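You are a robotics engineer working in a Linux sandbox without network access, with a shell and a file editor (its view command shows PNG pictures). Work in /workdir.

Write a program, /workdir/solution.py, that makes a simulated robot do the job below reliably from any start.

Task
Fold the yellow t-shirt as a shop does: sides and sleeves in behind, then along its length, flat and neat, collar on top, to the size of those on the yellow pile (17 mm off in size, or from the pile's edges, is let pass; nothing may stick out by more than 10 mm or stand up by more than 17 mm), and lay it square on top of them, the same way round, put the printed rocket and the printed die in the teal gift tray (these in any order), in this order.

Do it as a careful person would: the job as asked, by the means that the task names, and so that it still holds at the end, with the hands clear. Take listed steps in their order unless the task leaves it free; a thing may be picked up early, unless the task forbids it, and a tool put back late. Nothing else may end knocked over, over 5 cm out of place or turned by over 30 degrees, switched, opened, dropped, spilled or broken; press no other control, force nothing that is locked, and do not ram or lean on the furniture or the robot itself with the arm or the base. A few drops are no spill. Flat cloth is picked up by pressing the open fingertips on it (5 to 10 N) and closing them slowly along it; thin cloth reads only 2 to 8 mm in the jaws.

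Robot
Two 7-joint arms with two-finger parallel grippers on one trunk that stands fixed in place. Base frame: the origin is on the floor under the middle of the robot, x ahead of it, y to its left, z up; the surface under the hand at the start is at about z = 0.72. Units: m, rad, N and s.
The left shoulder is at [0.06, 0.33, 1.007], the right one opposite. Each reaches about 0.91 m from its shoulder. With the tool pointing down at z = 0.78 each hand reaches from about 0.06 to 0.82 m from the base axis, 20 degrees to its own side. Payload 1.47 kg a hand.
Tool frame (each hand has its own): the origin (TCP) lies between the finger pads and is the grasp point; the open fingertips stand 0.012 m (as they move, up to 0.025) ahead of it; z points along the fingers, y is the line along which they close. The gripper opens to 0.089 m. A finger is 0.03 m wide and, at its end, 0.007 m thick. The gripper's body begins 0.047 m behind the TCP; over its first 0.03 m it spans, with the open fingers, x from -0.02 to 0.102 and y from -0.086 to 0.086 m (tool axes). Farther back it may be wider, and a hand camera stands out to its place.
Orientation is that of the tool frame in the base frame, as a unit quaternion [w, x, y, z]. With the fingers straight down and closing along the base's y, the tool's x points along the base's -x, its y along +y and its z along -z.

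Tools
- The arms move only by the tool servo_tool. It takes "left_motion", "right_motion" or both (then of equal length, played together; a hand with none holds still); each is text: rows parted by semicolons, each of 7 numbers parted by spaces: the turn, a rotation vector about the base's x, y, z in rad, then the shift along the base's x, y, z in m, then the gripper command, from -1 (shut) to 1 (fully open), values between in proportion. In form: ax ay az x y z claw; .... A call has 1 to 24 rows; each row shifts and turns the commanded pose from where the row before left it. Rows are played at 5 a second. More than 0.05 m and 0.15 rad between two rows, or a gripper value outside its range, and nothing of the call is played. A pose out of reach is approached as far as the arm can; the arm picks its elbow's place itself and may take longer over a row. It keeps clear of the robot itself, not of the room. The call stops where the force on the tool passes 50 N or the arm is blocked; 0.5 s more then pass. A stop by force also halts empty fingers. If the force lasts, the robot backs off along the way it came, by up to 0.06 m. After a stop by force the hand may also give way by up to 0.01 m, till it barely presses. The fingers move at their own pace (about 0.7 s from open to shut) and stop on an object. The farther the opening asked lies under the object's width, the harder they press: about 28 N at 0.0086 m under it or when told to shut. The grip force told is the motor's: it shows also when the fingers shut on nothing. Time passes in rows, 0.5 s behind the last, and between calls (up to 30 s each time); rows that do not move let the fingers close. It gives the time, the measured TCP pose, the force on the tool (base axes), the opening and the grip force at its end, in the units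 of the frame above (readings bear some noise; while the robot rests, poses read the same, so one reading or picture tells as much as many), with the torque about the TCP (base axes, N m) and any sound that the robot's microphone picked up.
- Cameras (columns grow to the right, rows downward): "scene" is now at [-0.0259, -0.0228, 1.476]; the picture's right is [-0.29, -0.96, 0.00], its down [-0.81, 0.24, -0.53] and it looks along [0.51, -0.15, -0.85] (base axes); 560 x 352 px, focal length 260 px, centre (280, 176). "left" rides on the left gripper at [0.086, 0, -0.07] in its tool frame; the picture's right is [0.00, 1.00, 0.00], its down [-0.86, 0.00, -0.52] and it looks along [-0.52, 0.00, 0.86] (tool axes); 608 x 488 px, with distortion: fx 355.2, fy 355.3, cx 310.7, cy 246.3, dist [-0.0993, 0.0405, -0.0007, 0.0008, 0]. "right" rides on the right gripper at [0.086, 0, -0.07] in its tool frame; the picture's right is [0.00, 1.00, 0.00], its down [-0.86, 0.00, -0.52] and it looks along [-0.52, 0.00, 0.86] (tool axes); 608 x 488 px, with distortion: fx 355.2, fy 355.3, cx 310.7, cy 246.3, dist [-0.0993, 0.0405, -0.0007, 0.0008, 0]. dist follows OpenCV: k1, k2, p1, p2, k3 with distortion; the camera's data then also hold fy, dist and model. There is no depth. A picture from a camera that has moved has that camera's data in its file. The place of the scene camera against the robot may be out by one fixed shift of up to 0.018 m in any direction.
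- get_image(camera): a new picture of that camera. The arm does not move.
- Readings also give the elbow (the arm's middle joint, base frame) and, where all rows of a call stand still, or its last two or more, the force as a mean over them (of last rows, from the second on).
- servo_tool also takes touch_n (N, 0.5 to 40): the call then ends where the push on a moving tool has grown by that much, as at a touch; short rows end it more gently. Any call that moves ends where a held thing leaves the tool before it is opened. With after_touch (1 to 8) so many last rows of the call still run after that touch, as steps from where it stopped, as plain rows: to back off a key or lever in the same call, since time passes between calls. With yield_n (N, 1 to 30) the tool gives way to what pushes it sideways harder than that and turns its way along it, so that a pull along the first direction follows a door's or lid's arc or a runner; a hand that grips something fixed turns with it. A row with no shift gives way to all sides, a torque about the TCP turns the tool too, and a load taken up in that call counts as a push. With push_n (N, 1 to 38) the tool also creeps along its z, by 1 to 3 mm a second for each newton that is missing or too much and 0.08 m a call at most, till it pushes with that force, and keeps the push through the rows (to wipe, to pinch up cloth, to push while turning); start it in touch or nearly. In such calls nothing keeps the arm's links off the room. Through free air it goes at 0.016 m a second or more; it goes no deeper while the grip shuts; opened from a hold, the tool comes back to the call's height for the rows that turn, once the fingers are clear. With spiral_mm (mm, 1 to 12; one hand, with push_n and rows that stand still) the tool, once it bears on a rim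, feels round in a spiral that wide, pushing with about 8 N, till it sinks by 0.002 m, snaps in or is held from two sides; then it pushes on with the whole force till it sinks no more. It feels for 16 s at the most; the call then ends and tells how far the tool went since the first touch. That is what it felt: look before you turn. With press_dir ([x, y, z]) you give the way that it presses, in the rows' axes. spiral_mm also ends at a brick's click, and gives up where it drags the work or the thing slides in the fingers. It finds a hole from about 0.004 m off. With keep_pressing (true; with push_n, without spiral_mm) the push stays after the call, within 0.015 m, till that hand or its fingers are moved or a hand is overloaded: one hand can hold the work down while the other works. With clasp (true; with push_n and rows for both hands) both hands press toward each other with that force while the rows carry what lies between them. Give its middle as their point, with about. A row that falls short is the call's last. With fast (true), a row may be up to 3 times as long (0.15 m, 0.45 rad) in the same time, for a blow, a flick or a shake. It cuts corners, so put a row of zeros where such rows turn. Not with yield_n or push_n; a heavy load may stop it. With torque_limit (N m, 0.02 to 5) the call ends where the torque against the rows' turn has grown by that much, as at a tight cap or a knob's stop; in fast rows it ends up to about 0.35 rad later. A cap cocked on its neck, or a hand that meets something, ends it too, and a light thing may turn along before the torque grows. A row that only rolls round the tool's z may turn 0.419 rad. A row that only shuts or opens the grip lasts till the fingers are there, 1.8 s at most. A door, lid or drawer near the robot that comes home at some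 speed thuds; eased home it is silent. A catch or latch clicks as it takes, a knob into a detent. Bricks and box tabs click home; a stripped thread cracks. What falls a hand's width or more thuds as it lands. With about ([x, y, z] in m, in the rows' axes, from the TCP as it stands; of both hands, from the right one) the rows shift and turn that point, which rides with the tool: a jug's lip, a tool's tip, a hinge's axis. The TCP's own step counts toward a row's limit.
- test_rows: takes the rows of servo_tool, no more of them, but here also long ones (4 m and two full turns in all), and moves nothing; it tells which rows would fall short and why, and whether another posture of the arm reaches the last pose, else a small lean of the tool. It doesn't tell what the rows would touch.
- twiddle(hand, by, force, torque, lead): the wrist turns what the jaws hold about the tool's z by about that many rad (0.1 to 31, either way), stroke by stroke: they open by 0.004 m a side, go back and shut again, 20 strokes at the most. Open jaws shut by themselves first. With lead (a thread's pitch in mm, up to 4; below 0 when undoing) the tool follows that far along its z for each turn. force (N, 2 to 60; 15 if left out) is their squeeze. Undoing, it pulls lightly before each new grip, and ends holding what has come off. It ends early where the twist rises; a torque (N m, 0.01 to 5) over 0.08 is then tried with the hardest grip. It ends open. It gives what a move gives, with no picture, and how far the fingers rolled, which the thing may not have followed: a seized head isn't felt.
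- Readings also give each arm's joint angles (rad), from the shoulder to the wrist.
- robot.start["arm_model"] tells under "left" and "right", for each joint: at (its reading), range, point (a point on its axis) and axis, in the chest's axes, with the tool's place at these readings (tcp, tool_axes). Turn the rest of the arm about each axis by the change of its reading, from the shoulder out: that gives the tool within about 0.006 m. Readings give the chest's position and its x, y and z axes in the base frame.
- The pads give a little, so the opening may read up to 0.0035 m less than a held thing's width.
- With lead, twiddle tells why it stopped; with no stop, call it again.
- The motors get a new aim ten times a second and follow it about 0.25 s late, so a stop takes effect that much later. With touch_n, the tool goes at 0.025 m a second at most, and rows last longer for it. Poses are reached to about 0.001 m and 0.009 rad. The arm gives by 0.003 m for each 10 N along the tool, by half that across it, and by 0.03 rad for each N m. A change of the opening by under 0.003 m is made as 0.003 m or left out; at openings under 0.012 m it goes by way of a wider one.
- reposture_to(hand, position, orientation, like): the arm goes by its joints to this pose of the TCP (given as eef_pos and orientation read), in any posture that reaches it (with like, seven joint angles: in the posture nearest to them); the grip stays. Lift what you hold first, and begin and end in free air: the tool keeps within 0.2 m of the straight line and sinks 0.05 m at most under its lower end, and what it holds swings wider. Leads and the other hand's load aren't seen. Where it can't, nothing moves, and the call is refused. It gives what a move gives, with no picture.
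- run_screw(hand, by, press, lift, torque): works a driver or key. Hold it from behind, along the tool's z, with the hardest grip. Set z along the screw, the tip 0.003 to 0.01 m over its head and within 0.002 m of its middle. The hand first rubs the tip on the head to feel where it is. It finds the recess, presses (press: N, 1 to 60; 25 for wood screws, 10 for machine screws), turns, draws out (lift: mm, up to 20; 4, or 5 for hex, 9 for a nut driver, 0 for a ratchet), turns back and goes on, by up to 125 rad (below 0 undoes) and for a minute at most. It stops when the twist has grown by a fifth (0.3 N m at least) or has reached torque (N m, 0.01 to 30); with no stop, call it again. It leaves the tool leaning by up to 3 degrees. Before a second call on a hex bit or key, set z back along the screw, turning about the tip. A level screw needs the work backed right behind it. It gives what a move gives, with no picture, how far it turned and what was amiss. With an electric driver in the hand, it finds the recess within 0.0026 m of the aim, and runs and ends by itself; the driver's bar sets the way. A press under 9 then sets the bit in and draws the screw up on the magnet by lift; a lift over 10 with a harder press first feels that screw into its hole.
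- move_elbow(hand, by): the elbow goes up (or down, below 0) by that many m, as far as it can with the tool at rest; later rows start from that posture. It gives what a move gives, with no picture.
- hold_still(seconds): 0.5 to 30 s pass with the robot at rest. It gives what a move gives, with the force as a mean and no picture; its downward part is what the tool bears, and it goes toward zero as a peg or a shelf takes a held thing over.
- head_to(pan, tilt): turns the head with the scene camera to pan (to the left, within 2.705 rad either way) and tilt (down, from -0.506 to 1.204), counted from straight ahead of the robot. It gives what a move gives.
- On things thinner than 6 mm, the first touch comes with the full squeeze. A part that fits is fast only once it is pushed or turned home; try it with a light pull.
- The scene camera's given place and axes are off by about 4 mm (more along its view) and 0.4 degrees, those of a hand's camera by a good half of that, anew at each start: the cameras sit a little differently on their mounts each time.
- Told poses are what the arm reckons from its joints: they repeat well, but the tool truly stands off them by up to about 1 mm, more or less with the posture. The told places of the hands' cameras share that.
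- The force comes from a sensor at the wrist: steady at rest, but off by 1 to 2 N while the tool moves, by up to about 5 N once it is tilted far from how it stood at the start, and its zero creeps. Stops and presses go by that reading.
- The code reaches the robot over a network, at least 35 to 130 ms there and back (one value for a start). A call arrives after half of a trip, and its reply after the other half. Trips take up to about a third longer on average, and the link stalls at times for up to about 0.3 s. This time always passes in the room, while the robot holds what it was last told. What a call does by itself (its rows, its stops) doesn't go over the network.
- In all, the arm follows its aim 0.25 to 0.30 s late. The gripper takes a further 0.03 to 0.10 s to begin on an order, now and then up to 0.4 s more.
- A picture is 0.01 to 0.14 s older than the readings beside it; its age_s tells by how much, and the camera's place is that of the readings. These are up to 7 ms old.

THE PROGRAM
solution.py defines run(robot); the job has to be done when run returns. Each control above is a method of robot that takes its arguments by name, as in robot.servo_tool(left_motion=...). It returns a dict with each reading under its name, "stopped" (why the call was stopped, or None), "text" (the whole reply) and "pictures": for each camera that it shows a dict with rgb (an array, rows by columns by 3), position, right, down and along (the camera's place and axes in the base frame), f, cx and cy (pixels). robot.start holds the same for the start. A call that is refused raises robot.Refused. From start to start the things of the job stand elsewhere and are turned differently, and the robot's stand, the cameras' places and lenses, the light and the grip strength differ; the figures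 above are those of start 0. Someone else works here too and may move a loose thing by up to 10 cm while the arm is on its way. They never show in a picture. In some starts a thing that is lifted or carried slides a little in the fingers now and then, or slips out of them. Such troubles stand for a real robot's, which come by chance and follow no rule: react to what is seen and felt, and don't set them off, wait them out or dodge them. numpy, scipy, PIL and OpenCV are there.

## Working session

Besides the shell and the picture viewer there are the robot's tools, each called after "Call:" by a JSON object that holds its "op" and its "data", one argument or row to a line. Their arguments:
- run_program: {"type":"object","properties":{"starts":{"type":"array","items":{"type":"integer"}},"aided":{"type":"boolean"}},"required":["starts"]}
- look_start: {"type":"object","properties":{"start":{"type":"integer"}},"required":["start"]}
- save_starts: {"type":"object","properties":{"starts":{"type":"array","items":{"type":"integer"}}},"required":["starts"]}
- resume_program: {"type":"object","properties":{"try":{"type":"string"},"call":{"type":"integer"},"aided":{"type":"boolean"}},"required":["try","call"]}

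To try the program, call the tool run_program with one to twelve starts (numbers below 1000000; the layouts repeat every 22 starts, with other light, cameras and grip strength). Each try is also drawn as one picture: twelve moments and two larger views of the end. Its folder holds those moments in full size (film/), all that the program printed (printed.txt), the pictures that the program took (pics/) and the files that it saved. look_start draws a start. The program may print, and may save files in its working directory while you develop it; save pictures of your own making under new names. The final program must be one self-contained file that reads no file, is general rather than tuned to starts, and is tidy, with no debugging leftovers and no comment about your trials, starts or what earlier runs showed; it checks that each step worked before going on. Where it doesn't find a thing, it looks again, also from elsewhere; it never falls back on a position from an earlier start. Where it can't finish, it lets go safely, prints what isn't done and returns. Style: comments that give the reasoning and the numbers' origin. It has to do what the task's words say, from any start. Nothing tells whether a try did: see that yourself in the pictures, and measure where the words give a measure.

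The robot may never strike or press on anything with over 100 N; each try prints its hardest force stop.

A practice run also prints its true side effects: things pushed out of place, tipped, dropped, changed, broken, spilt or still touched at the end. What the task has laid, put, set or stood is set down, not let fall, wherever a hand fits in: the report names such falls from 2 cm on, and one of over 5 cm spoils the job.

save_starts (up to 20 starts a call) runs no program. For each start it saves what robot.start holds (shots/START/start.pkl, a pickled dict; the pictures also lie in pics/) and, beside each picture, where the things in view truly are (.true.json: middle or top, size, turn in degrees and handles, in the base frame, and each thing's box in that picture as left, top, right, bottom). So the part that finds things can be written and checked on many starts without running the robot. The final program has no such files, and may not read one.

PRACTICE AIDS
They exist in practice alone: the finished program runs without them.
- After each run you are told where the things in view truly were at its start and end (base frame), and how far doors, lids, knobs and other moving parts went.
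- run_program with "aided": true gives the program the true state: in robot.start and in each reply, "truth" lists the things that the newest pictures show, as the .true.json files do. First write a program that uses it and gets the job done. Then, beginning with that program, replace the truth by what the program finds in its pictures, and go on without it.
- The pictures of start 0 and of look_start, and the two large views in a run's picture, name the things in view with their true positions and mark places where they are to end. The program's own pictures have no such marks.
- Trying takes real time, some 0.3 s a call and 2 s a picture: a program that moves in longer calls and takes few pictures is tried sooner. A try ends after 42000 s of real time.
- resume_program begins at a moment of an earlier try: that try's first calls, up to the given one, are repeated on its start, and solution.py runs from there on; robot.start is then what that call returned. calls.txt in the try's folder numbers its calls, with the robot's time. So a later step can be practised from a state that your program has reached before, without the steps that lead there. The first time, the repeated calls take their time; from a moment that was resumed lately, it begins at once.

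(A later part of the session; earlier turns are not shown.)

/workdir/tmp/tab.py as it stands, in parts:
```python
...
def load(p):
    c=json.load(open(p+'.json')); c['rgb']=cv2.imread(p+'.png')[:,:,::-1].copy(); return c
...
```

```bash
cd /workdir && sed -n 1,330p src/c_steps.py
```

```text
# -------------------------------------------------------------------------------- the table

WIDTH = 0.186               # of the folded shirt: as the pile's, which is 0.189 by 0.229
PILE_TOP = 0.042
ROOM = {'pile': 0.025, 'die': 0.035, 'tray': 0.035, 'rocket': 0.06}     # kept free round the cloth
P = dict(line=0.095, d2=0.022, t2=0.1, rel2=0.3, d3=0.022, t3=0.1, drag3=0.14, h3=0.17, rel3=0.0, short3=0.009,
         d4=0.03, t4=0.3, rel4=0.0, ahead4=0.012, run4=0.01, back='push', pat=0, in3=0.019, in4=0.014)


class Layout:
    """Where everything lies, from four pictures by the hands' cameras."""

    def __init__(self, rig):
        for height, aside in ((0.52, 0.33), (0.56, 0.24), (0.48, 0.42)):
            shots = []
            for x, tilt in ((0.48, 0.2), (0.66, 0.5)):
                rig.travel({hand: camera_pose(hand, vec(x, aside * np.sign(SHOULDER[hand][1])), height, 0, tilt)
                            for hand in HANDS})
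                shots += [rig.picture(hand) for hand in HANDS]
            if self.take_from(shots) and self.pile.mean(0)[1] > 0:
                rig.set_mirror(-int(rig.mirror[1]))
                for shot in shots:
                    shot.update({name: shot[name] * (1, -1, 1) for name in ('position', 'right', 'down', 'along')})
            if self.take_from(shots):
                return
        raise Trouble('the spread shirt and the pile were not both found')

    def take_from(self, shots):
        outlines = sorted(yellow_map(shots, 0.004), key=area_of, reverse=True)
        # Spread out, the shirt covers four times what a folded one does.
        if len(outlines) < 2 or not 0.015 < area_of(outlines[1]) < 0.5 * area_of(outlines[0]):
            return False
        self.shirt = FlatShirt(outlines[0])
        near = outlines[1].mean(0)
        self.pile = max(yellow_map(shots, PILE_TOP / 2), key=lambda outline: depth_inside(outline, near))
        self.things = {name: best_sighting(shots, name) for name in THINGS}
        return True

    def obstacles(self):
        return {name: outline for name, outline in {**self.things, 'pile': self.pile}.items() if outline is not None}


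def strain(hand, xy, height=0.0):
    """By how much the place lies outside what the hand reaches with its fingers straight down."""
    distance = wrist_distance(hand, pose(xy, height, 0))
    return max(0.0, distance - WRIST_FARTHEST, WRIST_NEAREST + 0.02 - distance)


def plan_place(shape, obstacles, collar_inner):
    """Where to lay the turned shirt: the middle of its fold line, and that line's way outward.

    `shape` is its outline, along and across that line. It must keep clear of the other things,
    and lie so that the inner hand reaches the grips that follow.
    """
    cell, corner = 0.002, vec(-0.5, -0.3)
    free = cv2.fillPoly(np.ones((500, 500), np.uint8), [((shape - corner) / cell).astype(np.int32)], 0)
    clearance = cell * (cv2.distanceTransform(free, cv2.DIST_L2, 5) - cv2.distanceTransform(1 - free, cv2.DIST_L2, 5))
    inner_end = shape[:, 0].min()
    second_grip = shape[np.argmax(shape[:, 1])] if collar_inner else shape[np.argmax(shape @ (-1, 1))]

    def crowding(middle, along):
        total = 0.0
        for name, outline in obstacles.items():
            local = (outline[::3] - middle) @ np.stack([along, left_of(along)], 1)
            column, row = np.clip((local - corner) / cell, 0, 499).astype(int).T
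            total += max(0.0, ROOM[name] - clearance[row, column].min())
        return total

    def cost(place):
        middle, along = place

        def at(s, t):
            return middle + along * s + left_of(along) * t
        return (20 * crowding(middle, along) + strain(INNER, at(*second_grip)) + strain(INNER, at(0, WIDTH - 0.02))
                + strain(OUTER, at(-inner_end, -0.04)) + strain(OUTER, at(0, 0.02))
                + 0.4 * abs(at(inner_end, WIDTH / 2)[1] - 0.04) + 0.06 * abs(along[0]) + 0.1 * abs(middle[0] - 0.35))

    best = min(((vec(x, y), unit(np.radians(angle))) for x in np.arange(0.33, 0.42, 0.015)
                for y in np.arange(-0.34, -0.1, 0.008) for angle in range(-100, -74, 5)), key=cost)
    return *best, crowding(*best)


# ------------------------------------------------------------------------------- pinching cloth

class Grip:
    """A pinch: one fingertip stays on the cloth at `anchor`, the other gathers `width` of cloth
    toward it, going the way `toward`. A tilt sets the gathering finger lower than the other."""

    def __init__(self, hand, anchor, toward, width, camera, tilt=0.0, thickness=0.004, lean=(0, 0)):
        self.toward, self.width, self.tilt = toward, width, tilt
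        gap = width / np.cos(tilt)
        xy = anchor - toward * width / 2
        # It starts 3 mm over what either finger meets first; a finger's end is 7 mm thick.
        height = 0.003 + max(thickness - gap / 2 * np.sin(tilt), (gap / 2 + 0.007) * np.sin(tilt))
        q = pose(xy, height, yaw_for(hand, xy, camera), toward * tilt + lean, gap)
        # Leaning along the fingertips' edge keeps both of them on the cloth.
        self.pose = within_reach(hand, q, left_of(toward))
        self.pose[2] += 0.015 * abs(self.pose[4:6] @ left_of(toward))

    def closed(self, q, part=1.0):
        travel = (self.width / 2 - 0.001) * part
        return shifted(q, self.toward * travel, up=travel * np.tan(self.tilt), gap=0)


def edge_grip(hand, edge, inward, depth, camera, **more):
    """A grip on an edge: the gathering finger starts on the table, 12 mm off it, and takes all layers."""
    return Grip(hand, edge + inward * depth, inward, depth + 0.012, camera, **more)


def hover(rig, grips):
    """Brings the hands over their grips; each comes in from its own side."""
    beside = {hand: shifted(grip.pose, (0, 0.1 * np.sign(SHOULDER[hand][1])), height=0.14)
              for hand, grip in grips.items()}
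    rig.travel(beside)
    rig.move({hand: [within_reach(hand, shifted(grip.pose, height=0.11)), shifted(grip.pose, up=0.05)]
              for hand, grip in grips.items()})
    rig.aim_at_measured(*grips)


def pinch(rig, grips):
    """Presses with 7 N and closes slowly, then lifts a little. Raises Trouble unless every hand holds."""
    rig.move({hand: grip.pose for hand, grip in grips.items()}, step=0.03)
    rig.move({hand: shifted(rig.aim[hand], up=-0.0005) for hand in grips}, rows=2, push_n=7)
    closing = {hand: [rig.aim[hand] + (grip.closed(rig.aim[hand], 0.95) - rig.aim[hand]) * i / 4 for i in range(1, 5)]
               + [grip.closed(rig.aim[hand], part) for part in (0.975, 1.0)] for hand, grip in grips.items()}
    rig.move(closing, push_n=7)
    rig.move({hand: shifted(rig.aim[hand], up=0.025) for hand in grips}, step=0.015)
    if not all(rig.holds(hand) for hand in grips):
        rig.move({hand: shifted(rig.aim[hand], up=-0.017) for hand in grips}, step=0.015)
        let_go(rig, {hand: -grip.toward for hand, grip in grips.items()})
        raise Missed('a pinch took no cloth')


class Missed(Trouble):
    """The cloth wasn't taken and lies as it did: the step can be tried again."""


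def let_go(rig, ways):
    """Opens 25 mm and draws off low, so that the finger behind strokes the pinched edge down."""
    rig.move({hand: [shifted(rig.aim[hand], up=0.001 * i, gap=0.025 * i / 3) for i in (1, 2, 3)]
              + [within_reach(hand, shifted(rig.aim[hand], way * 0.035, up=0.02, gap=0.025))]
              for hand, way in ways.items()}, step=0.022)
    rig.rise(*ways)


def carry(rig, paths, **options):
    rig.move({hand: [within_reach(hand, q) for q in path] for hand, path in paths.items()}, **options)
    if not all(rig.holds(hand) for hand in paths):
        raise Trouble('the cloth slipped from the fingers')


class Pair:
    """Both hands as one: they keep their distance, and their yaw against the line between them."""

    def __init__(self, rig):
        inner, outer = rig.aim[INNER], rig.aim[OUTER]
        self.middle, self.half = (inner[:2] + outer[:2]) / 2, norm(outer[:2] - inner[:2]) / 2
        self.angle = azimuth(outer[:2] - inner[:2])
        self.yaws = {INNER: inner[3], OUTER: outer[3]}

    def paths(self, *stations):
        """Each station: middle, height, angle of the line from the inner hand to the outer, lean, splay."""
        return {hand: [pose(middle + sign * self.half * unit(angle), height, self.yaws[hand] + wrap(angle - self.angle),
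                            lean - sign * splay * unit(angle)) for middle, height, angle, lean, splay in stations]
                for hand, sign in ((INNER, -1), (OUTER, 1))}


NO_LEAN = vec(0, 0)


# ---------------------------------------------------------------------------------- the folds

def take_fold_line(rig, shirt, points):
    """Pinches the spread shirt at both points. If the far one is out of reach, or the arms would
    meet there, the inner hand first draws the shirt nearer by its own."""
    def grip(hand, point):
        return Grip(hand, point - 0.02 * shirt.inward, -shirt.inward, 0.04, azimuth(shirt.axis))

    def seen_at(hand, point, guess):
        patch = shirt.outline[np.linalg.norm(shirt.outline - point, axis=1) < 0.11]
        rig.travel({hand: camera_pose(hand, point + guess - vec(0.02, 0), 0.34, 0, 0.5)})
        outline = yellow_outline(rig.picture(hand), shirt.centre + guess, 0.004)
        shift, misfit = shift_onto(patch, outline, guess)
        if misfit > 0.012:
            raise Trouble('the shirt does not lie flat where it is to be pinched')
        return point + shift

    grips = {hand: grip(hand, point) for hand, point in points.items()}
    if strain(OUTER, points[OUTER]) < 0.02 and points[INNER][1] > -0.135:
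        hover(rig, grips)
        pinch(rig, grips)
        return
    rig.travel({OUTER: shifted(rig.parked(OUTER), (0, -0.1))})
    hover(rig, {INNER: grips[INNER]})
    pinch(rig, {INNER: grips[INNER]})
    draw = vec(0, 0)
    while strain(OUTER, points[OUTER] + draw) > 0 and (points[INNER] + draw)[0] > 0.30:
        draw -= 0.005 * shirt.axis
    # The wrist leans to its own side, out from under the other forearm.
    lean = vec(0, -np.clip((-0.08 - points[INNER][1]) * 4, 0, 0.6))
    carry(rig, {INNER: [shifted(rig.aim[INNER], draw, height=0.02, lean=lean)]}, step=0.025)
    far = {OUTER: grip(OUTER, seen_at(OUTER, points[OUTER], draw))}
    hover(rig, far)
    pinch(rig, far)


def turn_over(rig, layout):
    """Lays the shirt on its face with the first side folded onto its back; gives its middle and
    its way outward."""
    shirt = layout.shirt
    line = shirt.middle + P['line']
    near, far = span(shirt.outline, shirt.axis, line)
    points = {INNER: shirt.axis * (near + 0.02) + shirt.inward * line,
              OUTER: shirt.axis * (far - 0.02) + shirt.inward * line}
    across = line - shirt.outline @ shirt.inward
    hang = across.max()
    # On the folded side the hands need 0.07 to draw off.
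    shape = np.stack([shirt.outline @ shirt.axis - (near + far) / 2, np.where(across > 0, across, -0.07)], 1)
    middle, along, crowding = plan_place(shape, layout.obstacles(), not shirt.collar_far)
    say('PLAN', middle, np.degrees(azimuth(along)), 'crowding', crowding, 'hang', hang)
    away, angle = left_of(along), azimuth(along)

    take_fold_line(rig, shirt, points)
    pair = Pair(rig)
    end = middle - 0.018 * away      # the fold comes to lie that far behind the fingertips
    top = end + away * (hang + 0.036)
    carry(rig, pair.paths((pair.middle, 0.05, pair.angle, NO_LEAN, 0),
                          (pair.middle + 0.25 * (top - pair.middle) + (0, -0.03), hang, -0.6, vec(0.25, -0.1), 0),
                          (top, hang - 0.014, angle, 0.7 * away, 0)))
    # Coming down at 45 degrees lays the cloth out behind the hands, neither dragged nor heaped.
    carry(rig, pair.paths((end + 0.03 * away, 0.03, angle, NO_LEAN, 0), (end + 0.015 * away, 0.02, angle, NO_LEAN, 0),
                          (end, 0.013, angle, NO_LEAN, 0)))
    let_go(rig, {hand: -away for hand in HANDS})
    return middle, along


def fit_side(outline, along, first, last, side):
    """The near (0) or far (1) side of the cloth between two places along it: a point and its way."""
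    away = left_of(along)
    s = np.linspace(first, last, 12)
    t = [span(outline, away, -at)[side] for at in s]
    slope, start = np.polyfit(s, t, 1)
    return along * s.mean() + away * (start + slope * s.mean()), unit(azimuth(along) + np.arctan(slope))


def arc(q, end, height, rise, lean):
    """Half a turn of a flap: from q up by `rise` and over to `end`."""
    path = []
    for angle in np.linspace(0, PI, 9)[1:]:
        part = (1 - np.cos(angle)) / 2
        path.append(shifted(q, (end - q[:2]) * part, up=(height - q[2]) * part + rise * abs(np.sin(angle)) ** 0.8,
                            lean=q[4:6] + (lean - q[4:6]) * part))
    return path


def fold_second_side(rig, middle, along, collar_inner):
    """Turns the far side and its sleeve over the back, by the hem's corner and the sleeve's tip."""
    centre = middle + left_of(along) * 0.16
    outline = yellow_outline(rig.look(centre + vec(-0.01, 0), 0.5, heading=azimuth(left_of(along))), centre, 0.007)
    s = outline @ along
    fold, along = fit_side(outline, along, s.min() + 0.06, s.max() - 0.06, 0)
    away = left_of(along)
    to_hem = along if collar_inner else -along
    hem = span(outline, to_hem, (fold + away * 0.21) @ left_of(to_hem), 0.01)[1]
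    corner = to_hem * (hem - 0.017) + away * span(outline, away, to_hem * (hem - 0.017) @ left_of(away))[1]
    tip = outline[np.argmax(outline @ away)] + 0.006 * to_hem
    say('OP2', 'fold', fold, np.degrees(azimuth(along)), 'corner', corner, (corner - fold) @ away, 'tip', tip, (tip - fold) @ away)
    if not (0.22 < (corner - fold) @ away < 0.28 and 0.30 < (tip - fold) @ away < 0.38):
        raise Trouble('the turned shirt does not lie flat')
    hem_hand, sleeve_hand = (OUTER, INNER) if collar_inner else (INNER, OUTER)
    # The cameras face each other: that way the last joints stay in the middle of their range.
    camera = {INNER: azimuth(along), OUTER: azimuth(-along)}
    grips = {hem_hand: edge_grip(hem_hand, corner, -away, P['d2'], camera[hem_hand], tilt=P['t2']),
             sleeve_hand: edge_grip(sleeve_hand, tip - 0.002 * away, -away, P['d2'] + 0.002, camera[sleeve_hand], tilt=P['t2'])}
    hover(rig, grips)
    pinch(rig, grips)
    paths = {}
    for hand, slack in ((hem_hand, 0.006), (sleeve_hand, 0.018)):
        q = rig.aim[hand]
        flap = (q[:2] - fold) @ away - WIDTH - 0.003
        paths[hand] = arc(q, q[:2] - away * (2 * flap - slack), 0.016 if hand == hem_hand else 0.022,
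                          0.55 * flap - 0.012, away * P['rel2'])
    carry(rig, paths)
    let_go(rig, {hand: -away for hand in HANDS})
    return fold + away * WIDTH / 2, along


def fold_in_length(rig, middle, along, collar_inner):
    """Turns the inner end over onto the outer one; gives the middle of the result and its way outward."""
    outline = yellow_outline(rig.look(middle + vec(0.01, 0), 0.42, heading=azimuth(left_of(along))), middle, 0.008)
    s = outline @ along
    (near, near_way), (far, far_way) = (fit_side(outline, along, s.min() + 0.05, s.max() - 0.05, side) for side in (0, 1))
    middle, along = (near + far) / 2, unit(azimuth(near_way + far_way))
    away = left_of(along)
    width = (far - near) @ away
    say('OP3', 'middle', middle, np.degrees(azimuth(along)), 'width', width, 'taper', np.degrees(azimuth(far_way) - azimuth(near_way)), 'len', np.ptp(s))
    sides = span(outline, away, -(s.min() + 0.045))
    lanes = {INNER: sides[1] - P['in3'], OUTER: sides[0] + P['in3']}
    edges = {hand: along * span(outline, along, lane)[0] + away * lane for hand, lane in lanes.items()}
    camera = {INNER: azimuth(away), OUTER: azimuth(-away)}
    grips = {hand: edge_grip(hand, edges[hand], along, P['d3'], camera[hand], tilt=P['t3'], thickness=0.008)
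             for hand in HANDS}
    hover(rig, grips)
    pinch(rig, grips)
    pair = Pair(rig)
    start, angle = pair.middle, pair.angle

    def station(ahead, height, lean=0.0, splay=0.0, base=start):
        return base + along * ahead, height, angle, along * lean, splay

    # Drawing the shirt inward first brings its outer end within the inner hand's reach.
    carry(rig, pair.paths(station(-0.01, 0.07), station(-0.06, 0.135, 0, 0.1), station(-P['drag3'], P['h3'], 0, 0.15)), step=0.035)
    carry(rig, pair.paths(station(-0.09, 0.215, 0, 0.1), station(0.0, 0.2), station(0.1, 0.11)), step=0.04)
    goal = start + along * 0.2
    outline = yellow_outline(rig.picture(INNER), goal - along * 0.04, 0.008)
    other = yellow_outline(rig.picture(OUTER), goal - along * 0.04, 0.008)
    ends = [span(o, along, start @ away + t)[1] for o, t in ((outline, 0.072), (other, -0.072))]
    sides = (span(other, away, -(np.mean(ends) - 0.04))[0], span(outline, away, -(np.mean(ends) - 0.04))[1])
    say('OP3 outer end', ends, 'nominal', goal @ along, 'sides', sides, 'hands', start @ away)
    goal = along * (np.mean(ends) - P['short3']) + away * np.mean(sides)
    carry(rig, pair.paths(station(-0.03, 0.05, -P['rel3'] / 2, 0, goal), station(0, 0.026, -P['rel3'], 0, goal)), step=0.03)
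    let_go(rig, {hand: along for hand in HANDS})
    return goal - along * 0.1, along


# ----------------------------------------------------------------------------------- the pile

def see_pile(rig, near, height=PILE_TOP - 0.008):
    """The pile from straight above, where its sides add nothing to its outline."""
```

```bash
cd /workdir && sed -n 330,640p src/c_steps.py; cat src/harness.py src/var.py src/dry.py
```

```text
    """The pile from straight above, where its sides add nothing to its outline."""
    for _ in range(3):
        shot = rig.look(near, 0.38, heading=azimuth(near - SHOULDER[OUTER]), tilt=0.45)
        pile = Pile(shot, near, height)
        if norm(pile.middle - near) < 0.025:
            break
        near = pile.middle
    say('PILE', pile.middle, np.degrees(azimuth(pile.collar)), pile.length, pile.width, 'print', (pile.print - pile.middle) @ pile.collar, (pile.print - pile.middle) @ left_of(pile.collar))
    return pile


def plan_station(pile, obstacles):
    """Where the pile is to stand for the laying: its middle and the way of its collar."""
    facing = np.sign(pile.collar[0])

    def cost(place):
        middle, axis = place
        gaps = abs((obstacles - middle) @ np.stack([axis, left_of(axis)], 1)) - (pile.length / 2, pile.width / 2)
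        total = 20 * max(0.0, 0.025 - gaps.max(1).min())
        for end, height in ((facing, 0.26), (-facing, 0.06)):
            total += strain(INNER, middle + axis * 0.115 * end + left_of(axis) * 0.075, height) * (1 if height < 0.1 else 0.4)
            total += strain(OUTER, middle + axis * 0.15 * end - left_of(axis) * 0.075, height) * (1 if height < 0.1 else 0.4)
        return total + 0.08 * abs(wrap(azimuth(axis * facing) - azimuth(pile.collar))) + 0.03 * norm(middle - pile.middle)

    middle, axis = min(((vec(x, y), unit(np.radians(angle))) for x in np.arange(0.42, 0.53, 0.02)
                        for y in np.arange(-0.46, -0.26, 0.008) for angle in range(-10, 26, 5)), key=cost)
    return middle, axis * facing


def draw_pile(rig, pile, middle, collar, top=PILE_TOP, force=8):
    """Slides the pile with the open fingertips pressed on its top: cloth holds better on cloth and
    on the pads than on the table. Gives where it then stands."""
    turn = wrap(azimuth(collar) - azimuth(pile.collar))
    heading = azimuth((pile.middle + middle) / 2 - SHOULDER[OUTER]) - turn / 2
    touching = top - (TIP_NARROW - TIP_WIDE)
    q = within_reach(OUTER, pose(pile.middle, touching + 0.012, yaw_for(OUTER, pile.middle, heading), gap=OPEN))
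    rig.travel({OUTER: q})
    rig.move({OUTER: q})
    if not rig.move({OUTER: shifted(q, up=-0.045)}, step=0.01, touch_n=2):
        raise Trouble('the top of the pile was not felt')
    rig.move({OUTER: shifted(rig.aim[OUTER], up=-0.0005)}, rows=2, push_n=force)
    way = middle - pile.middle
    # The pads and the arm give by some 6 mm before the pile follows.
    rig.move({OUTER: shifted(rig.aim[OUTER], way * (1 + 0.006 / max(norm(way), 0.006)), turn=turn)},
             step=0.022, rows=abs(turn) / 0.05 + 1, push_n=force)
    rig.rise(OUTER, to=0.15)


def push_pile(rig, middle, way, half, distance, turn):
    """Pushes the pile at its foot with both open fingers, `distance` along `way`, turning it on the
    way. `half` is from its middle to the pushed side. Gives where the fingertips ended."""
    def pusher(part, back=0.0):
        heading = unit(azimuth(way) + turn * part)
        centre = middle + unit(azimuth(way) + turn * part / 2) * distance * part
        # The fingers lead with their tips, which keeps the hand off the shirt on top. 15 mm is half
        # a finger's width; the height leaves 5 mm under the lower corner of the tips.
        lean = 0.3 if way @ (middle - SHOULDER[OUTER]) > 0 else 0.1
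        return pose(centre - heading * (half + 0.015 + back), 0.005 + 0.015 * lean - (TIP_NARROW - TIP_WIDE),
                    yaw + turn * part, heading * lean, OPEN)

    ahead = azimuth(way) + turn / 2
    if np.cos(ahead - azimuth(middle - SHOULDER[OUTER])) < -0.5:
        ahead += PI
    yaw = yaw_for(OUTER, middle, ahead) - turn / 2
    start = within_reach(OUTER, pusher(0, 0.03), way)
    rig.travel({OUTER: start})
    rig.move({OUTER: start}, step=0.03)
    rig.move({OUTER: [within_reach(OUTER, q, way) for q in [pusher(0, 0.012)] + [pusher(i / 4) for i in range(5)]
                      + [pusher(1, 0.02)]]}, step=0.02)
    rig.rise(OUTER, to=0.15)


def return_pile(rig, pile, home):
    """Pushes the pile back to where it stood: along its length, then outward."""
    stack = PILE_TOP + 0.012
    for _ in range(3):
        turn = wrap(azimuth(home.collar) - azimuth(pile.collar))
        rest = home.middle - pile.middle
        if norm(rest) < 0.008:
            break
        if P['back'] != 'push':
            draw_pile(rig, pile, home.middle, home.collar, PILE_TOP + 0.03, P['back'])
            pile = see_pile(rig, home.middle, stack)
            continue
        # Each push takes the share of the turn that its length is of the whole way.
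        share = 0.5
        for _ in range(5):
            chords = np.stack([unit(azimuth(pile.collar) + turn * share / 2),
                               left_of(unit(azimuth(pile.collar) + turn * (1 + share) / 2))], 1)
            lengthwise, sideways = np.linalg.solve(chords, rest)
            share = abs(lengthwise) / (abs(lengthwise) + abs(sideways))
        if norm(rest) < 0.05:
            turn = 0.0
        middle, collar = pile.middle, pile.collar
        if abs(lengthwise) > 0.005:
            push_pile(rig, middle, collar * np.sign(lengthwise), home.length / 2 + 0.003, abs(lengthwise), turn * share)
            middle, collar = middle + chords[:, 0] * lengthwise, unit(azimuth(collar) + turn * share)
        if abs(sideways) > 0.005:
            push_pile(rig, middle, left_of(collar) * np.sign(sideways), home.width / 2 + 0.003, abs(sideways), turn * (1 - share))
        pile = see_pile(rig, home.middle, stack)
    return pile


def see_package(rig, middle, along):
    outline = yellow_outline(rig.look(middle + vec(0.02, 0), 0.36, heading=azimuth(left_of(along)), tilt=0.4), middle, 0.015)
    box = box_of(outline, along)
    say('PACKAGE', box[0], np.degrees(azimuth(box[1])), box[2:], 'fill', area_of(outline) / box[2] / box[3])
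    return outline, box


def lay_on_pile(rig, outline, box, pile):
    """Lifts the folded shirt by the corners of its fold and lays it on the pile, collar first."""
    _, along, length, _ = box
    away = left_of(along)
    sides = span(outline, away, -((outline @ along).min() + 0.025))
    lanes = {INNER: sides[0] + P['in4'], OUTER: sides[1] - P['in4']}
    # Both cameras face the same way: facing outward, the inner one would end under its forearm.
    grips = {hand: edge_grip(hand, along * span(outline, along, lane)[0] + away * lane, along, P['d4'], azimuth(away),
                             tilt=P['t4'], thickness=0.018, lean=away * (0.04 if hand == INNER else -0.04))
             for hand, lane in lanes.items()}
    hover(rig, grips)
    pinch(rig, grips)
    pair = Pair(rig)
    hang = length - 0.6 * P['d4']
    way = -pile.collar
    angle = azimuth(left_of(pile.collar) * -np.sign(pile.collar[0]))
    end = pile.middle + way * (length / 2 - P['ahead4'])
    top = end - way * (hang + P['run4'])
    lifted = pair.middle + along * 0.04
    clear = PILE_TOP + hang + 0.03
    # Turning before going outward takes the inner hand out from under the outer forearm.
    carry(rig, pair.paths((pair.middle + along * 0.01, 0.08, pair.angle, along * 0.15, 0.04),
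                          (lifted, clear - 0.02, pair.angle - 0.15, NO_LEAN, 0.04),
                          (lifted + 0.4 * (top - lifted), clear, pair.angle + 0.7 * wrap(angle - pair.angle), NO_LEAN, 0.04),
                          (top, clear, angle, NO_LEAN, 0.04)), step=0.03)
    rig.picture(OUTER)
    rig.head()
    carry(rig, pair.paths((top + way * 0.005, PILE_TOP + hang + 0.005, angle, NO_LEAN, 0.04),
                          (top + way * hang * 0.55, PILE_TOP + hang * 0.6, angle, NO_LEAN, 0.04),
                          (end - way * 0.03, PILE_TOP + 0.055, angle, -way * P['rel4'] / 2, 0.04),
                          (end, PILE_TOP + 0.018, angle, -way * P['rel4'], 0.04)), step=0.03)
    rig.picture(OUTER)
    let_go(rig, {hand: way for hand in HANDS})


# ------------------------------------------------------------------------- the rocket and the die

TRAY_FLOOR = 0.004


def find(rig, name, near):
    """The thing's outline from close and straight above. Where it isn't, looks wider, then all over."""
    def look(xy, height):
        shot = rig.look(xy, height, INNER, azimuth(xy - SHOULDER[INNER]), 0.45)
        return best_sighting([shot], name)

    places = [] if near is None else [(near, 0.25), (near, 0.45)]
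    places += [(vec(x, y), 0.45) for y in (0.12, 0.38, -0.1) for x in (0.42, 0.66)]
    for xy, height in places:
        outline = look(xy, height)
        for _ in range(3):
            if outline is None:
                break
            if height < 0.3 and norm(outline.mean(0) - xy) < 0.03:
                return outline
            xy, height = outline.mean(0), 0.25
            outline = look(xy, height)
    raise Trouble(f'the {name} was not found')


def thickest_part(outline):
    """The middle of the greatest circle inside the outline: the rocket's body, without its fins."""
    corner = outline.min(0) - 0.002
    mask = cv2.fillPoly(np.zeros((300, 300), np.uint8), [((outline - corner) / 0.0005).astype(np.int32)], 1)
    depth = cv2.distanceTransform(mask, cv2.DIST_L2, 5)
    rows, columns = np.nonzero(depth > 0.85 * depth.max())
    return corner + 0.0005 * vec(columns.mean(), rows.mean())


def plan_grip(name, outline, others):
    """The open hand's pose round the thing, with as much room for the fingers as there is."""
    middle, axis, length, width = box_of(outline, unit(0))
    if name == 'die':
        height, headings = 0.008, azimuth(axis) + np.arange(4) * PI / 2
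    elif max(length, width) > 0.052:        # the rocket lies on its side
        middle, height = thickest_part(outline), 0.005
        headings = azimuth(axis if length > width else left_of(axis)) + vec(0, PI)
    else:                                   # it stands: the fingertips stay above its fins
        middle, height, headings = thickest_part(outline), 0.022, np.arange(12) * PI / 6

    def cost(heading):
        gaps = abs((others - middle) @ np.stack([unit(heading), left_of(unit(heading))], 1)) - (0.015, 0.045)
        return (max(0.0, 0.015 - gaps.max(1).min())
                + 0.002 * abs(wrap(heading - azimuth(middle - SHOULDER[INNER]))))

    heading = min(headings, key=cost)
    q = within_reach(INNER, pose(middle, height, yaw_for(INNER, middle, heading), gap=0.06), unit(heading))
    return shifted(q, up=0.015 * norm(q[4:6]))


def put_in_tray(rig, name, outline, tray, others):
    """Carries the thing low over the table and sets it down in the tray's freer half."""
    def held():
        return rig.read(INNER, 'opening') > 0.012

    grip = plan_grip(name, outline, np.concatenate([tray, *others]))
    over = shifted(grip, height=0.085)
    rig.travel({INNER: over})
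    rig.move({INNER: over})
    # Someone may have moved it while the hand was on its way.
    if not any(norm(seen.mean(0) - outline.mean(0)) < 0.012 for seen in sightings(rig.picture(INNER), name)):
        raise Missed(f'the {name} was moved')
    if rig.move({INNER: grip}, step=0.02, touch_n=5):
        raise Missed(f'the fingers met something on their way down to the {name}')
    rig.move({INNER: shifted(grip, gap=0.036)})
    rig.move({INNER: shifted(grip, gap=0)}, rows=4)
    width = rig.read(INNER, 'opening')

    middle, axis, length, breadth = box_of(tray, unit(0))
    axis = axis if length > breadth else left_of(axis)
    inside = [other.mean(0) for other in others if depth_inside(tray, other.mean(0)) > 0]
    # The first thing goes to the half away from the second one, which then needn't pass over it.
    shunned = (inside or [other.mean(0) for other in others] or [grip[:2]])[0]
    spot = middle - axis * 0.032 * np.sign((shunned - middle) @ axis)
    # The jaws open across the tray, where there is room for them.
    heading = azimuth(axis * np.sign(axis @ (spot - SHOULDER[INNER])))
    turn = yaw_for(INNER, spot, heading) - grip[3]
    lean = unit(azimuth(grip[4:6]) + turn) * norm(grip[4:6])
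    down = within_reach(INNER, shifted(grip, spot - grip[:2], up=TRAY_FLOOR, turn=turn, lean=lean, gap=0), unit(heading))
    lift = 0.045 if name == 'rocket' or inside else 0.075       # over the rim, or over the rocket
    for path in (shifted(grip, up=lift, gap=0), shifted(down, up=lift - TRAY_FLOOR), shifted(down, up=0.02)):
        if not held():
            rig.move({INNER: shifted(rig.aim[INNER], up=0.03, gap=0.05)})
            raise Missed(f'the {name} is not in the fingers')
        rig.move({INNER: path}, step=0.03)
    rig.move({INNER: shifted(down, up=-0.006)}, step=0.005, touch_n=2.5)
    rig.move({INNER: shifted(rig.aim[INNER], up=0.001, gap=width + 0.018)}, rows=4)
    rig.move({INNER: shifted(rig.aim[INNER], height=0.09)}, step=0.025)


def fill_tray(rig, layout):
    places = {name: None if outline is None else outline.mean(0) for name, outline in layout.things.items()}
    outlines = {}
    for _ in range(8):
        for name in ('die', 'rocket', 'tray'):
            outlines[name] = find(rig, name, places[name])
            places[name] = outlines[name].mean(0)
        say('THINGS', places)
        todo = [name for name in ('rocket', 'die') if depth_inside(outlines['tray'], places[name]) < 0.012]
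        if not todo:
            return
        name = todo[0]
        try:
            put_in_tray(rig, name, outlines[name], outlines['tray'], [outlines['die' if name == 'rocket' else 'rocket']])
            places[name] = rig.aim[INNER][:2]
        except Missed as missed:
            say('MISSED', missed)
    raise Trouble('the rocket and the die are not both in the tray')


def attempt(step, *arguments, tries=3):
    for left in range(tries - 1, -1, -1):
        try:
            return step(*arguments)
        except Missed:
            if not left:
                raise


def shirt_onto_pile(rig):
    layout = Layout(rig)
    say('LAYOUT', 'mirror', rig.mirror[1], 'centre', layout.shirt.centre, np.degrees(azimuth(layout.shirt.axis)), layout.shirt.lopsided, layout.shirt.collar_far,
        {name: outline.mean(0) for name, outline in layout.obstacles().items()})
    collar_inner = not layout.shirt.collar_far
    place = turn_over(rig, layout)
    place = attempt(fold_second_side, rig, *place, collar_inner)
    place = attempt(fold_in_length, rig, *place, collar_inner)
    outline, box = see_package(rig, *place)
    home = see_pile(rig, layout.pile.mean(0))
    station = plan_station(home, outline)
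    say('STATION', station)
    draw_pile(rig, home, *station)
    pile = see_pile(rig, station[0])
    lay_on_pile(rig, outline, box, pile)
    stack = see_pile(rig, pile.middle, PILE_TOP + 0.012)
    side_view(rig, pile)
    return_pile(rig, pile, home)
    return layout


def side_view(rig, pile):
    xy = pile.middle + vec(0, 0.26)
    rig.travel({OUTER: pose(xy, 0.13, yaw_for(OUTER, xy, -PI / 2), (0, -0.9), OPEN)})
    rig.move({OUTER: shifted(rig.aim[OUTER], (0, -0.06), height=0.05, lean=(0, -1.25))})
    rig.picture(OUTER)


def run(robot):
    rig = Rig(robot)
    try:
        layout = shirt_onto_pile(rig)
        fill_tray(rig, layout)
    except Trouble as trouble:
        print('Not done:', trouble)
        _tb.print_exc(file=_log)

# ======================= debug harness (not part of the final program)
import os as _os, sys as _sys, json as _json, time as _time, traceback as _tb
np.set_printoptions(precision=3, suppress=True, linewidth=170)
START = int(_os.getcwd().split('start')[-1].split('_')[0]) if 'start' in _os.getcwd() else 0
_log = open('log.txt', 'w'); _t0 = _time.time(); _n = [0]
def say(*a): print(*a, file=_log, flush=True)
def _where():
    names = [f.name for f in _tb.extract_stack() if f.filename.endswith('solution.py') and not f.name.startswith(('_', '<')) and f.name not in ('run', 'move', 'picture', 'servo_tool', 'get_image', 'do_job', 'test_rows', 'attempt')]
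    return '.'.join(names)
class _Spy:
    def __init__(s, r): s.r = r; s.start = r.start; s.Refused = r.Refused; s.rig = None
    def __getattr__(s, k): return getattr(s.r, k)
    def servo_tool(s, **k):
        L = s.r.servo_tool(**k)
        extra = [l[:260] for l in L['text'].split('\n') if not l.startswith(('t:', 'left_', 'right_', 'chest', 'head pan', 'left joints', 'right joints', 'truth'))]
        line = '%5.1f %4.0f %s n=%d' % (L['t'], _time.time() - _t0, _where(), len(next(v for v in k.values()).split(';')))
        if s.rig:
            old = s.rig.reading; s.rig.reading = L
            for h in HANDS:
                if s.rig.side[h] + '_motion' in k:
                    line += '\n      %s %s F=%s o=%s g=%s' % (h[0], s.rig.measured(h)[:6], s.rig.read(h, 'contact_force'), s.rig.read(h, 'opening'), s.rig.read(h, 'grasp_force'))
            s.rig.reading = old
        say(line, *(['\n   TEXT', extra] if extra else []))
        return L
    def test_rows(s, **k):
        r = s.r.test_rows(**k); say('TEST', _where(), r['text'][:230].replace('\n', ' ')); return r
    def get_image(s, **k):
        r = s.r.get_image(**k); p = r['pictures'][k['camera']]; _n[0] += 1
        name = 'p%02d_%s' % (_n[0], _where().replace('.look', '').replace('.', '-'))
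        cv2.imwrite(name + '.png', p['rgb'][:, :, ::-1])
        d = {a: np.asarray(v).tolist() for a, v in p.items() if a != 'rgb'}; d['truth'] = r.get('truth')
        d['mirror'] = float(s.rig.mirror[1]) if s.rig else 1
        _json.dump(d, open(name + '.json', 'w'))
        say('PIC', name, *[(t['name'][:8], t.get('centre'), t.get('yaw'), t.get('top_z')) for t in r.get('truth') or [] if 't-shirt' in t['name']])
        return r
_init = Rig.__init__
def _rig_init(self, robot):
    _init(self, robot); robot.rig = self
Rig.__init__ = _rig_init
def _head(self):
    p = self.robot.r.get_image(camera='scene')['pictures']['scene']; _n[0] += 1
    cv2.imwrite('p%02d_head.png' % _n[0], p['rgb'][:, :, ::-1])
Rig.head = _head
_run = run
def run(robot):
    _run(_Spy(robot))
P.update([{}, dict(t3=0.2, d3=0.028, rel3=0.3, t4=0.15, d4=0.035, rel4=0.3), dict(t3=0.0, d3=0.018, t4=0.45, d4=0.025, rel4=0.5, back=8)][START // 22 % 3])

# ---- dry run: all motions 0.085 higher, synthetic outlines
_tcp = tcp_of; _meas = Rig.measured; LIFT = [0.0]
def tcp_of(q): return _tcp(q) + vec(0, 0, LIFT[0])
def _m(self, hand, gap=0.0):
    q = _meas(self, hand, gap); q[2] -= LIFT[0]; return q
Rig.measured = _m
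_move = Rig.move
def _dry_move(self, paths, step=0.045, rows=1, **o):
    if 'touch_n' in o: return True
    return _move(self, paths, 0.045, 1)
Rig.move = _dry_move
Rig.holds = lambda self, hand: True
S = {}
_plan = plan_place
def plan_place(shape, obstacles, collar_inner):
    m, a, c = _plan(shape, obstacles, collar_inner)
    S['shape'] = shape; S['m'] = m; S['a'] = a
    return m, a, c
_L = Layout.__init__
def _Li(self, rig):
    _L(self, rig); S['layout'] = self; S['rig'] = rig
    S['home'] = Pile(rig.look(self.pile.mean(0), 0.38, heading=azimuth(self.pile.mean(0) - SHOULDER[OUTER]), tilt=0.45), self.pile.mean(0), 0.034)
    for name, outline in self.things.items():
        if outline is not None: rig.look(outline.mean(0), 0.22, INNER, azimuth(outline.mean(0) - SHOULDER[INNER]), 0.45)
    rig.travel({h: rig.parked(h) for h in HANDS})
    LIFT[0] = 0.075; rig.aim_at_measured(*HANDS)
    Rig.picture = lambda self, hand: None
    global yellow_outline
    yellow_outline = _fake
Layout.__init__ = _Li
def _dense(p): return np.concatenate([np.linspace(a, b, 6, endpoint=False) for a, b in zip(p, np.roll(p, -1, 0))])
def _fake(shot, near, height):
    w = _where(); m, a = S['m'], S['a']; sh = S['shape']
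    def at(p): return m + p[:, :1] * a + p[:, 1:] * left_of(a)
    s0 = sh[:, 0].min()
    if 'seen_at' in w: return S['layout'].shirt.outline + near - S['layout'].shirt.centre
    if 'second' in w: return at(np.stack([sh[:, 0], np.maximum(sh[:, 1], 0)], 1))
    if 'fold_in_length' in w and not S.get('strip'):
        S['strip'] = 1; return at(_dense(rectangle(vec(s0 + 0.22, 0.093), unit(0), 0.44, 0.186)))
    return at(_dense(rectangle(vec(s0 + 0.112, 0.093), unit(0), 0.224, 0.186)))
import copy as _copy
_draw = draw_pile
def draw_pile(rig, pile, middle, collar, *a):
    _draw(rig, pile, middle, collar, *a); S['now'] = (middle, collar)
def see_pile(rig, near, height=0):
    rig.look(near, 0.38, heading=azimuth(near - SHOULDER[OUTER]), tilt=0.45)
    p = _copy.copy(S['home'])
    if 'now' in S and 'return' not in _where(): p.middle, p.collar = S['now']
    return p
```

```bash
cd /workdir && ls runs | tr '\n' ' ' ; echo; ls runs/007_start18* | head -60; ls tmp | tr '\n' ' '; cat tmp/ov.py
```

```text
002_start1 004_start0 005_start0 005_start1 005_start15 005_start17 005_start2 005_start4 006_start106 006_start128 006_start150 006_start172 006_start18 006_start194 006_start216 006_start238 006_start260 006_start40 006_start62 006_start84 007_start106 007_start128 007_start150 007_start172 007_start18 007_start194 007_start216 007_start238 007_start260 007_start40 007_start62 007_start84 008_start14 008_start16 008_start18 008_start19 008_start20 008_start3 008_start4 008_start40 008_start62 008_start7 008_start84 008_start9 009_start11 009_start16 009_start17 009_start2 009_start4 009_start7 010_start0 010_start1 010_start18 010_start19 011_start11 011_start17 011_start18 011_start2 011_start22 011_start25 011_start26 011_start41 011_start51 011_start53 011_start58 011_start60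 
calls.txt
film
film.png
l4.json
l4.png
l5.json
l5.png
l7.json
l7.png
log.txt
pics
printed.txt
r4.json
r4.png
r5.json
r5.png
r6.json
r6.png
s7.json
s7.png
solution.py
v1.json
v1.png
v2.json
v2.png
a.png b.png cat.py geo.py m0.png m18.png m9.png main.py main_r007.py mont.py mont2.py o.png o2.png outl.py ov.py sol_r009.py t.png tab.py tv.py x10.py """ov.py out run start[,start..] key[,key..] size : metric crops centred on the truth shirt centre (or camera), rows = starts"""
import sys,glob,json,cv2,numpy as np,os
exec(open('/workdir/src/a_rig.py').read()+open('/workdir/src/b_vision.py').read())
out,run,starts,keys=sys.argv[1:5]; half=float(sys.argv[5]) if len(sys.argv)>5 else 0.17; px=int(sys.argv[6]) if len(sys.argv)>6 else 340
cols=int(sys.argv[7]) if len(sys.argv)>7 else len(keys.split(','))
tiles=[]
for s in starts.split(','):
    for key in keys.split(','):
        k,_,i=key.partition(':'); fs=sorted(f for f in glob.glob(f'/workdir/runs/{run}_start{s}/p*.json') if k in f)
        try: f=fs[int(i or 0)]
        except IndexError: tiles.append(np.zeros((px,px,3),np.uint8)); continue
        d=json.load(open(f)); m=vec(1,d['mirror'],1)
        shot={a:(np.array(v)*m if a in('position','right','down','along') else v) for a,v in d.items()}
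        img=cv2.imread(f[:-5]+'.png'); t=[t for t in d['truth'] or [] if t['name']=='yellow t-shirt']
        c=(np.array(t[0]['centre'])*m) if t else np.array([*shot['position'][:2],0.75])
        if 'see_pile' in f and c[2]<0.745: c=np.array([*shot['position'][:2],0.755])
        u=np.linspace(half,-half,px); g=np.stack([c[0]+u[:,None]+0*u[None],c[1]+u[None]+0*u[:,None]],-1)
        im=cv2.remap(img,to_pixels(shot,g,c[2]-0.72),None,cv2.INTER_LINEAR)
        im=np.clip(im*(150/max(np.percentile(im,70),1)),0,255).astype(np.uint8)
        cv2.putText(im,f"{s} {os.path.basename(f)[:3]} {k} z{t[0]['top_z'] if t else ''}",(3,13),0,0.45,(0,0,255),1)
        tiles.append(im)
while len(tiles)%cols: tiles.append(np.zeros((px,px,3),np.uint8))
cv2.imwrite(out,np.vstack([np.hstack(tiles[i:i+cols]) for i in range(0,len(tiles),cols)]))
```

```bash
cd /workdir && python3 - <<'E'
import json,glob,numpy as np
for s in range(22):
    T={}
    for f in glob.glob(f'shots/{s}/**/*.true.json',recursive=True):
        d=json.load(open(f))
        L=d if isinstance(d,list) else d.get('things',d)
        for t in L: T.setdefault(t['name'],t)
    if s==0:
        for k,v in T.items(): print(k,v)
    m=-1 if s in (2,3,4,6,9,10,16,17,20) else 1
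    print(s,'N' if m<0 else 'F',*['%s(%.2f,%.2f,%s)'%(k.split()[-1][:5]+('P' if 'folded' in k else ''),v['centre'][0],m*v['centre'][1],v.get('yaw')) for k,v in sorted(T.items()) if 'centre' in v and any(w in k for w in('shirt','rocket','die','tray','pile'))])
E
```

```text
yellow t-shirt {'name': 'yellow t-shirt', 'centre': [0.594, -0.193, 0.722], 'corners': [[0.35, -0.046, 0.722], [0.377, -0.377, 0.722], [0.728, -0.436, 0.723], [0.689, 0.067, 0.723]], 'top_z': 0.73, 'own_corners': [[0.35, -0.046, 0.722], [0.377, -0.377, 0.722], [0.728, -0.436, 0.723], [0.689, 0.067, 0.723]], 'lies_open': 1.0, 'neck': [0.796, -0.177, 0.722], 'box': [203, 98, 344, 203]}
printed rocket {'name': 'printed rocket', 'centre': [0.399, 0.188, 0.751], 'size': [0.037, 0.041, 0.062], 'yaw': -85.0, 'tilt': 0, 'foot_top_z': [0.72, 0.782], 'box': [169, 201, 185, 217]}
teal gift tray {'name': 'teal gift tray', 'top': [0.536, 0.112, 0.724], 'size': [0.1, 0.14], 'yaw': -99.0}
printed die {'name': 'printed die', 'centre': [0.361, 0.057, 0.734], 'size': [0.028, 0.028, 0.028], 'yaw': -140.0, 'tilt': 0, 'foot_top_z': [0.72, 0.748], 'box': [214, 201, 227, 214]}
0 F die(0.36,0.06,-140.0) rocke(0.40,0.19,-85.0) t-shi(0.59,-0.19,None)
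1 F die(0.46,0.04,-179.0) rocke(0.33,0.10,-175.0) t-shi(0.56,-0.21,None)
2 N die(0.70,0.17,22.0) rocke(0.68,0.38,-133.0) t-shi(0.59,-0.10,None)
3 N die(0.73,0.09,-22.0) rocke(0.79,0.25,92.0) t-shi(0.54,-0.14,None)
4 N die(0.67,-0.05,-153.0) rocke(0.65,0.04,0.0) t-shi(0.61,-0.27,None)
5 F die(0.31,0.11,125.0) rocke(0.47,0.21,-41.0) t-shi(0.54,-0.18,None)
6 N die(0.63,0.07,148.0) rocke(0.76,0.26,96.0) t-shi(0.62,-0.18,None)
7 F die(0.40,0.00,22.0) rocke(0.43,0.23,-167.0) t-shi(0.63,-0.24,None)
8 F die(0.46,0.08,-177.0) rocke(0.32,0.18,-70.0) t-shi(0.53,-0.20,None)
9 N die(0.68,0.12,-53.0) rocke(0.62,-0.00,-72.0) t-shi(0.57,-0.24,None)
10 N die(0.72,-0.03,-107.0) rocke(0.73,0.14,174.0) t-shi(0.59,-0.29,None)
11 F die(0.42,0.04,105.0) rocke(0.31,0.06,-137.0) t-shi(0.55,-0.20,None)
12 F die(0.32,0.04,-133.0) rocke(0.34,0.22,-73.0) t-shi(0.56,-0.20,None)
13 F die(0.39,0.13,-139.0) rocke(0.31,0.08,-13.0) t-shi(0.53,-0.20,None)
14 F die(0.30,0.08,93.0) rocke(0.41,0.20,-94.0) t-shi(0.46,-0.15,None)
15 F die(0.38,0.08,12.0) rocke(0.35,0.23,-115.0) t-shi(0.56,-0.20,None)
16 N die(0.74,0.11,-54.0) rocke(0.71,0.18,158.0) t-shi(0.68,-0.13,None)
17 N die(0.71,-0.01,31.0) rocke(0.67,0.05,-35.0) t-shi(0.63,-0.30,None)
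18 F die(0.34,0.05,-80.0) rocke(0.26,0.20,175.0) t-shi(0.50,-0.15,None)
19 F die(0.57,0.12,48.0) rocke(0.40,0.22,-169.0) t-shi(0.55,-0.25,None)
20 N die(0.76,0.19,-45.0) rocke(0.70,0.32,-139.0) t-shi(0.63,-0.15,None)
21 F die(0.32,0.02,162.0) rocke(0.33,0.17,106.0) t-shi(0.52,-0.20,None)
```

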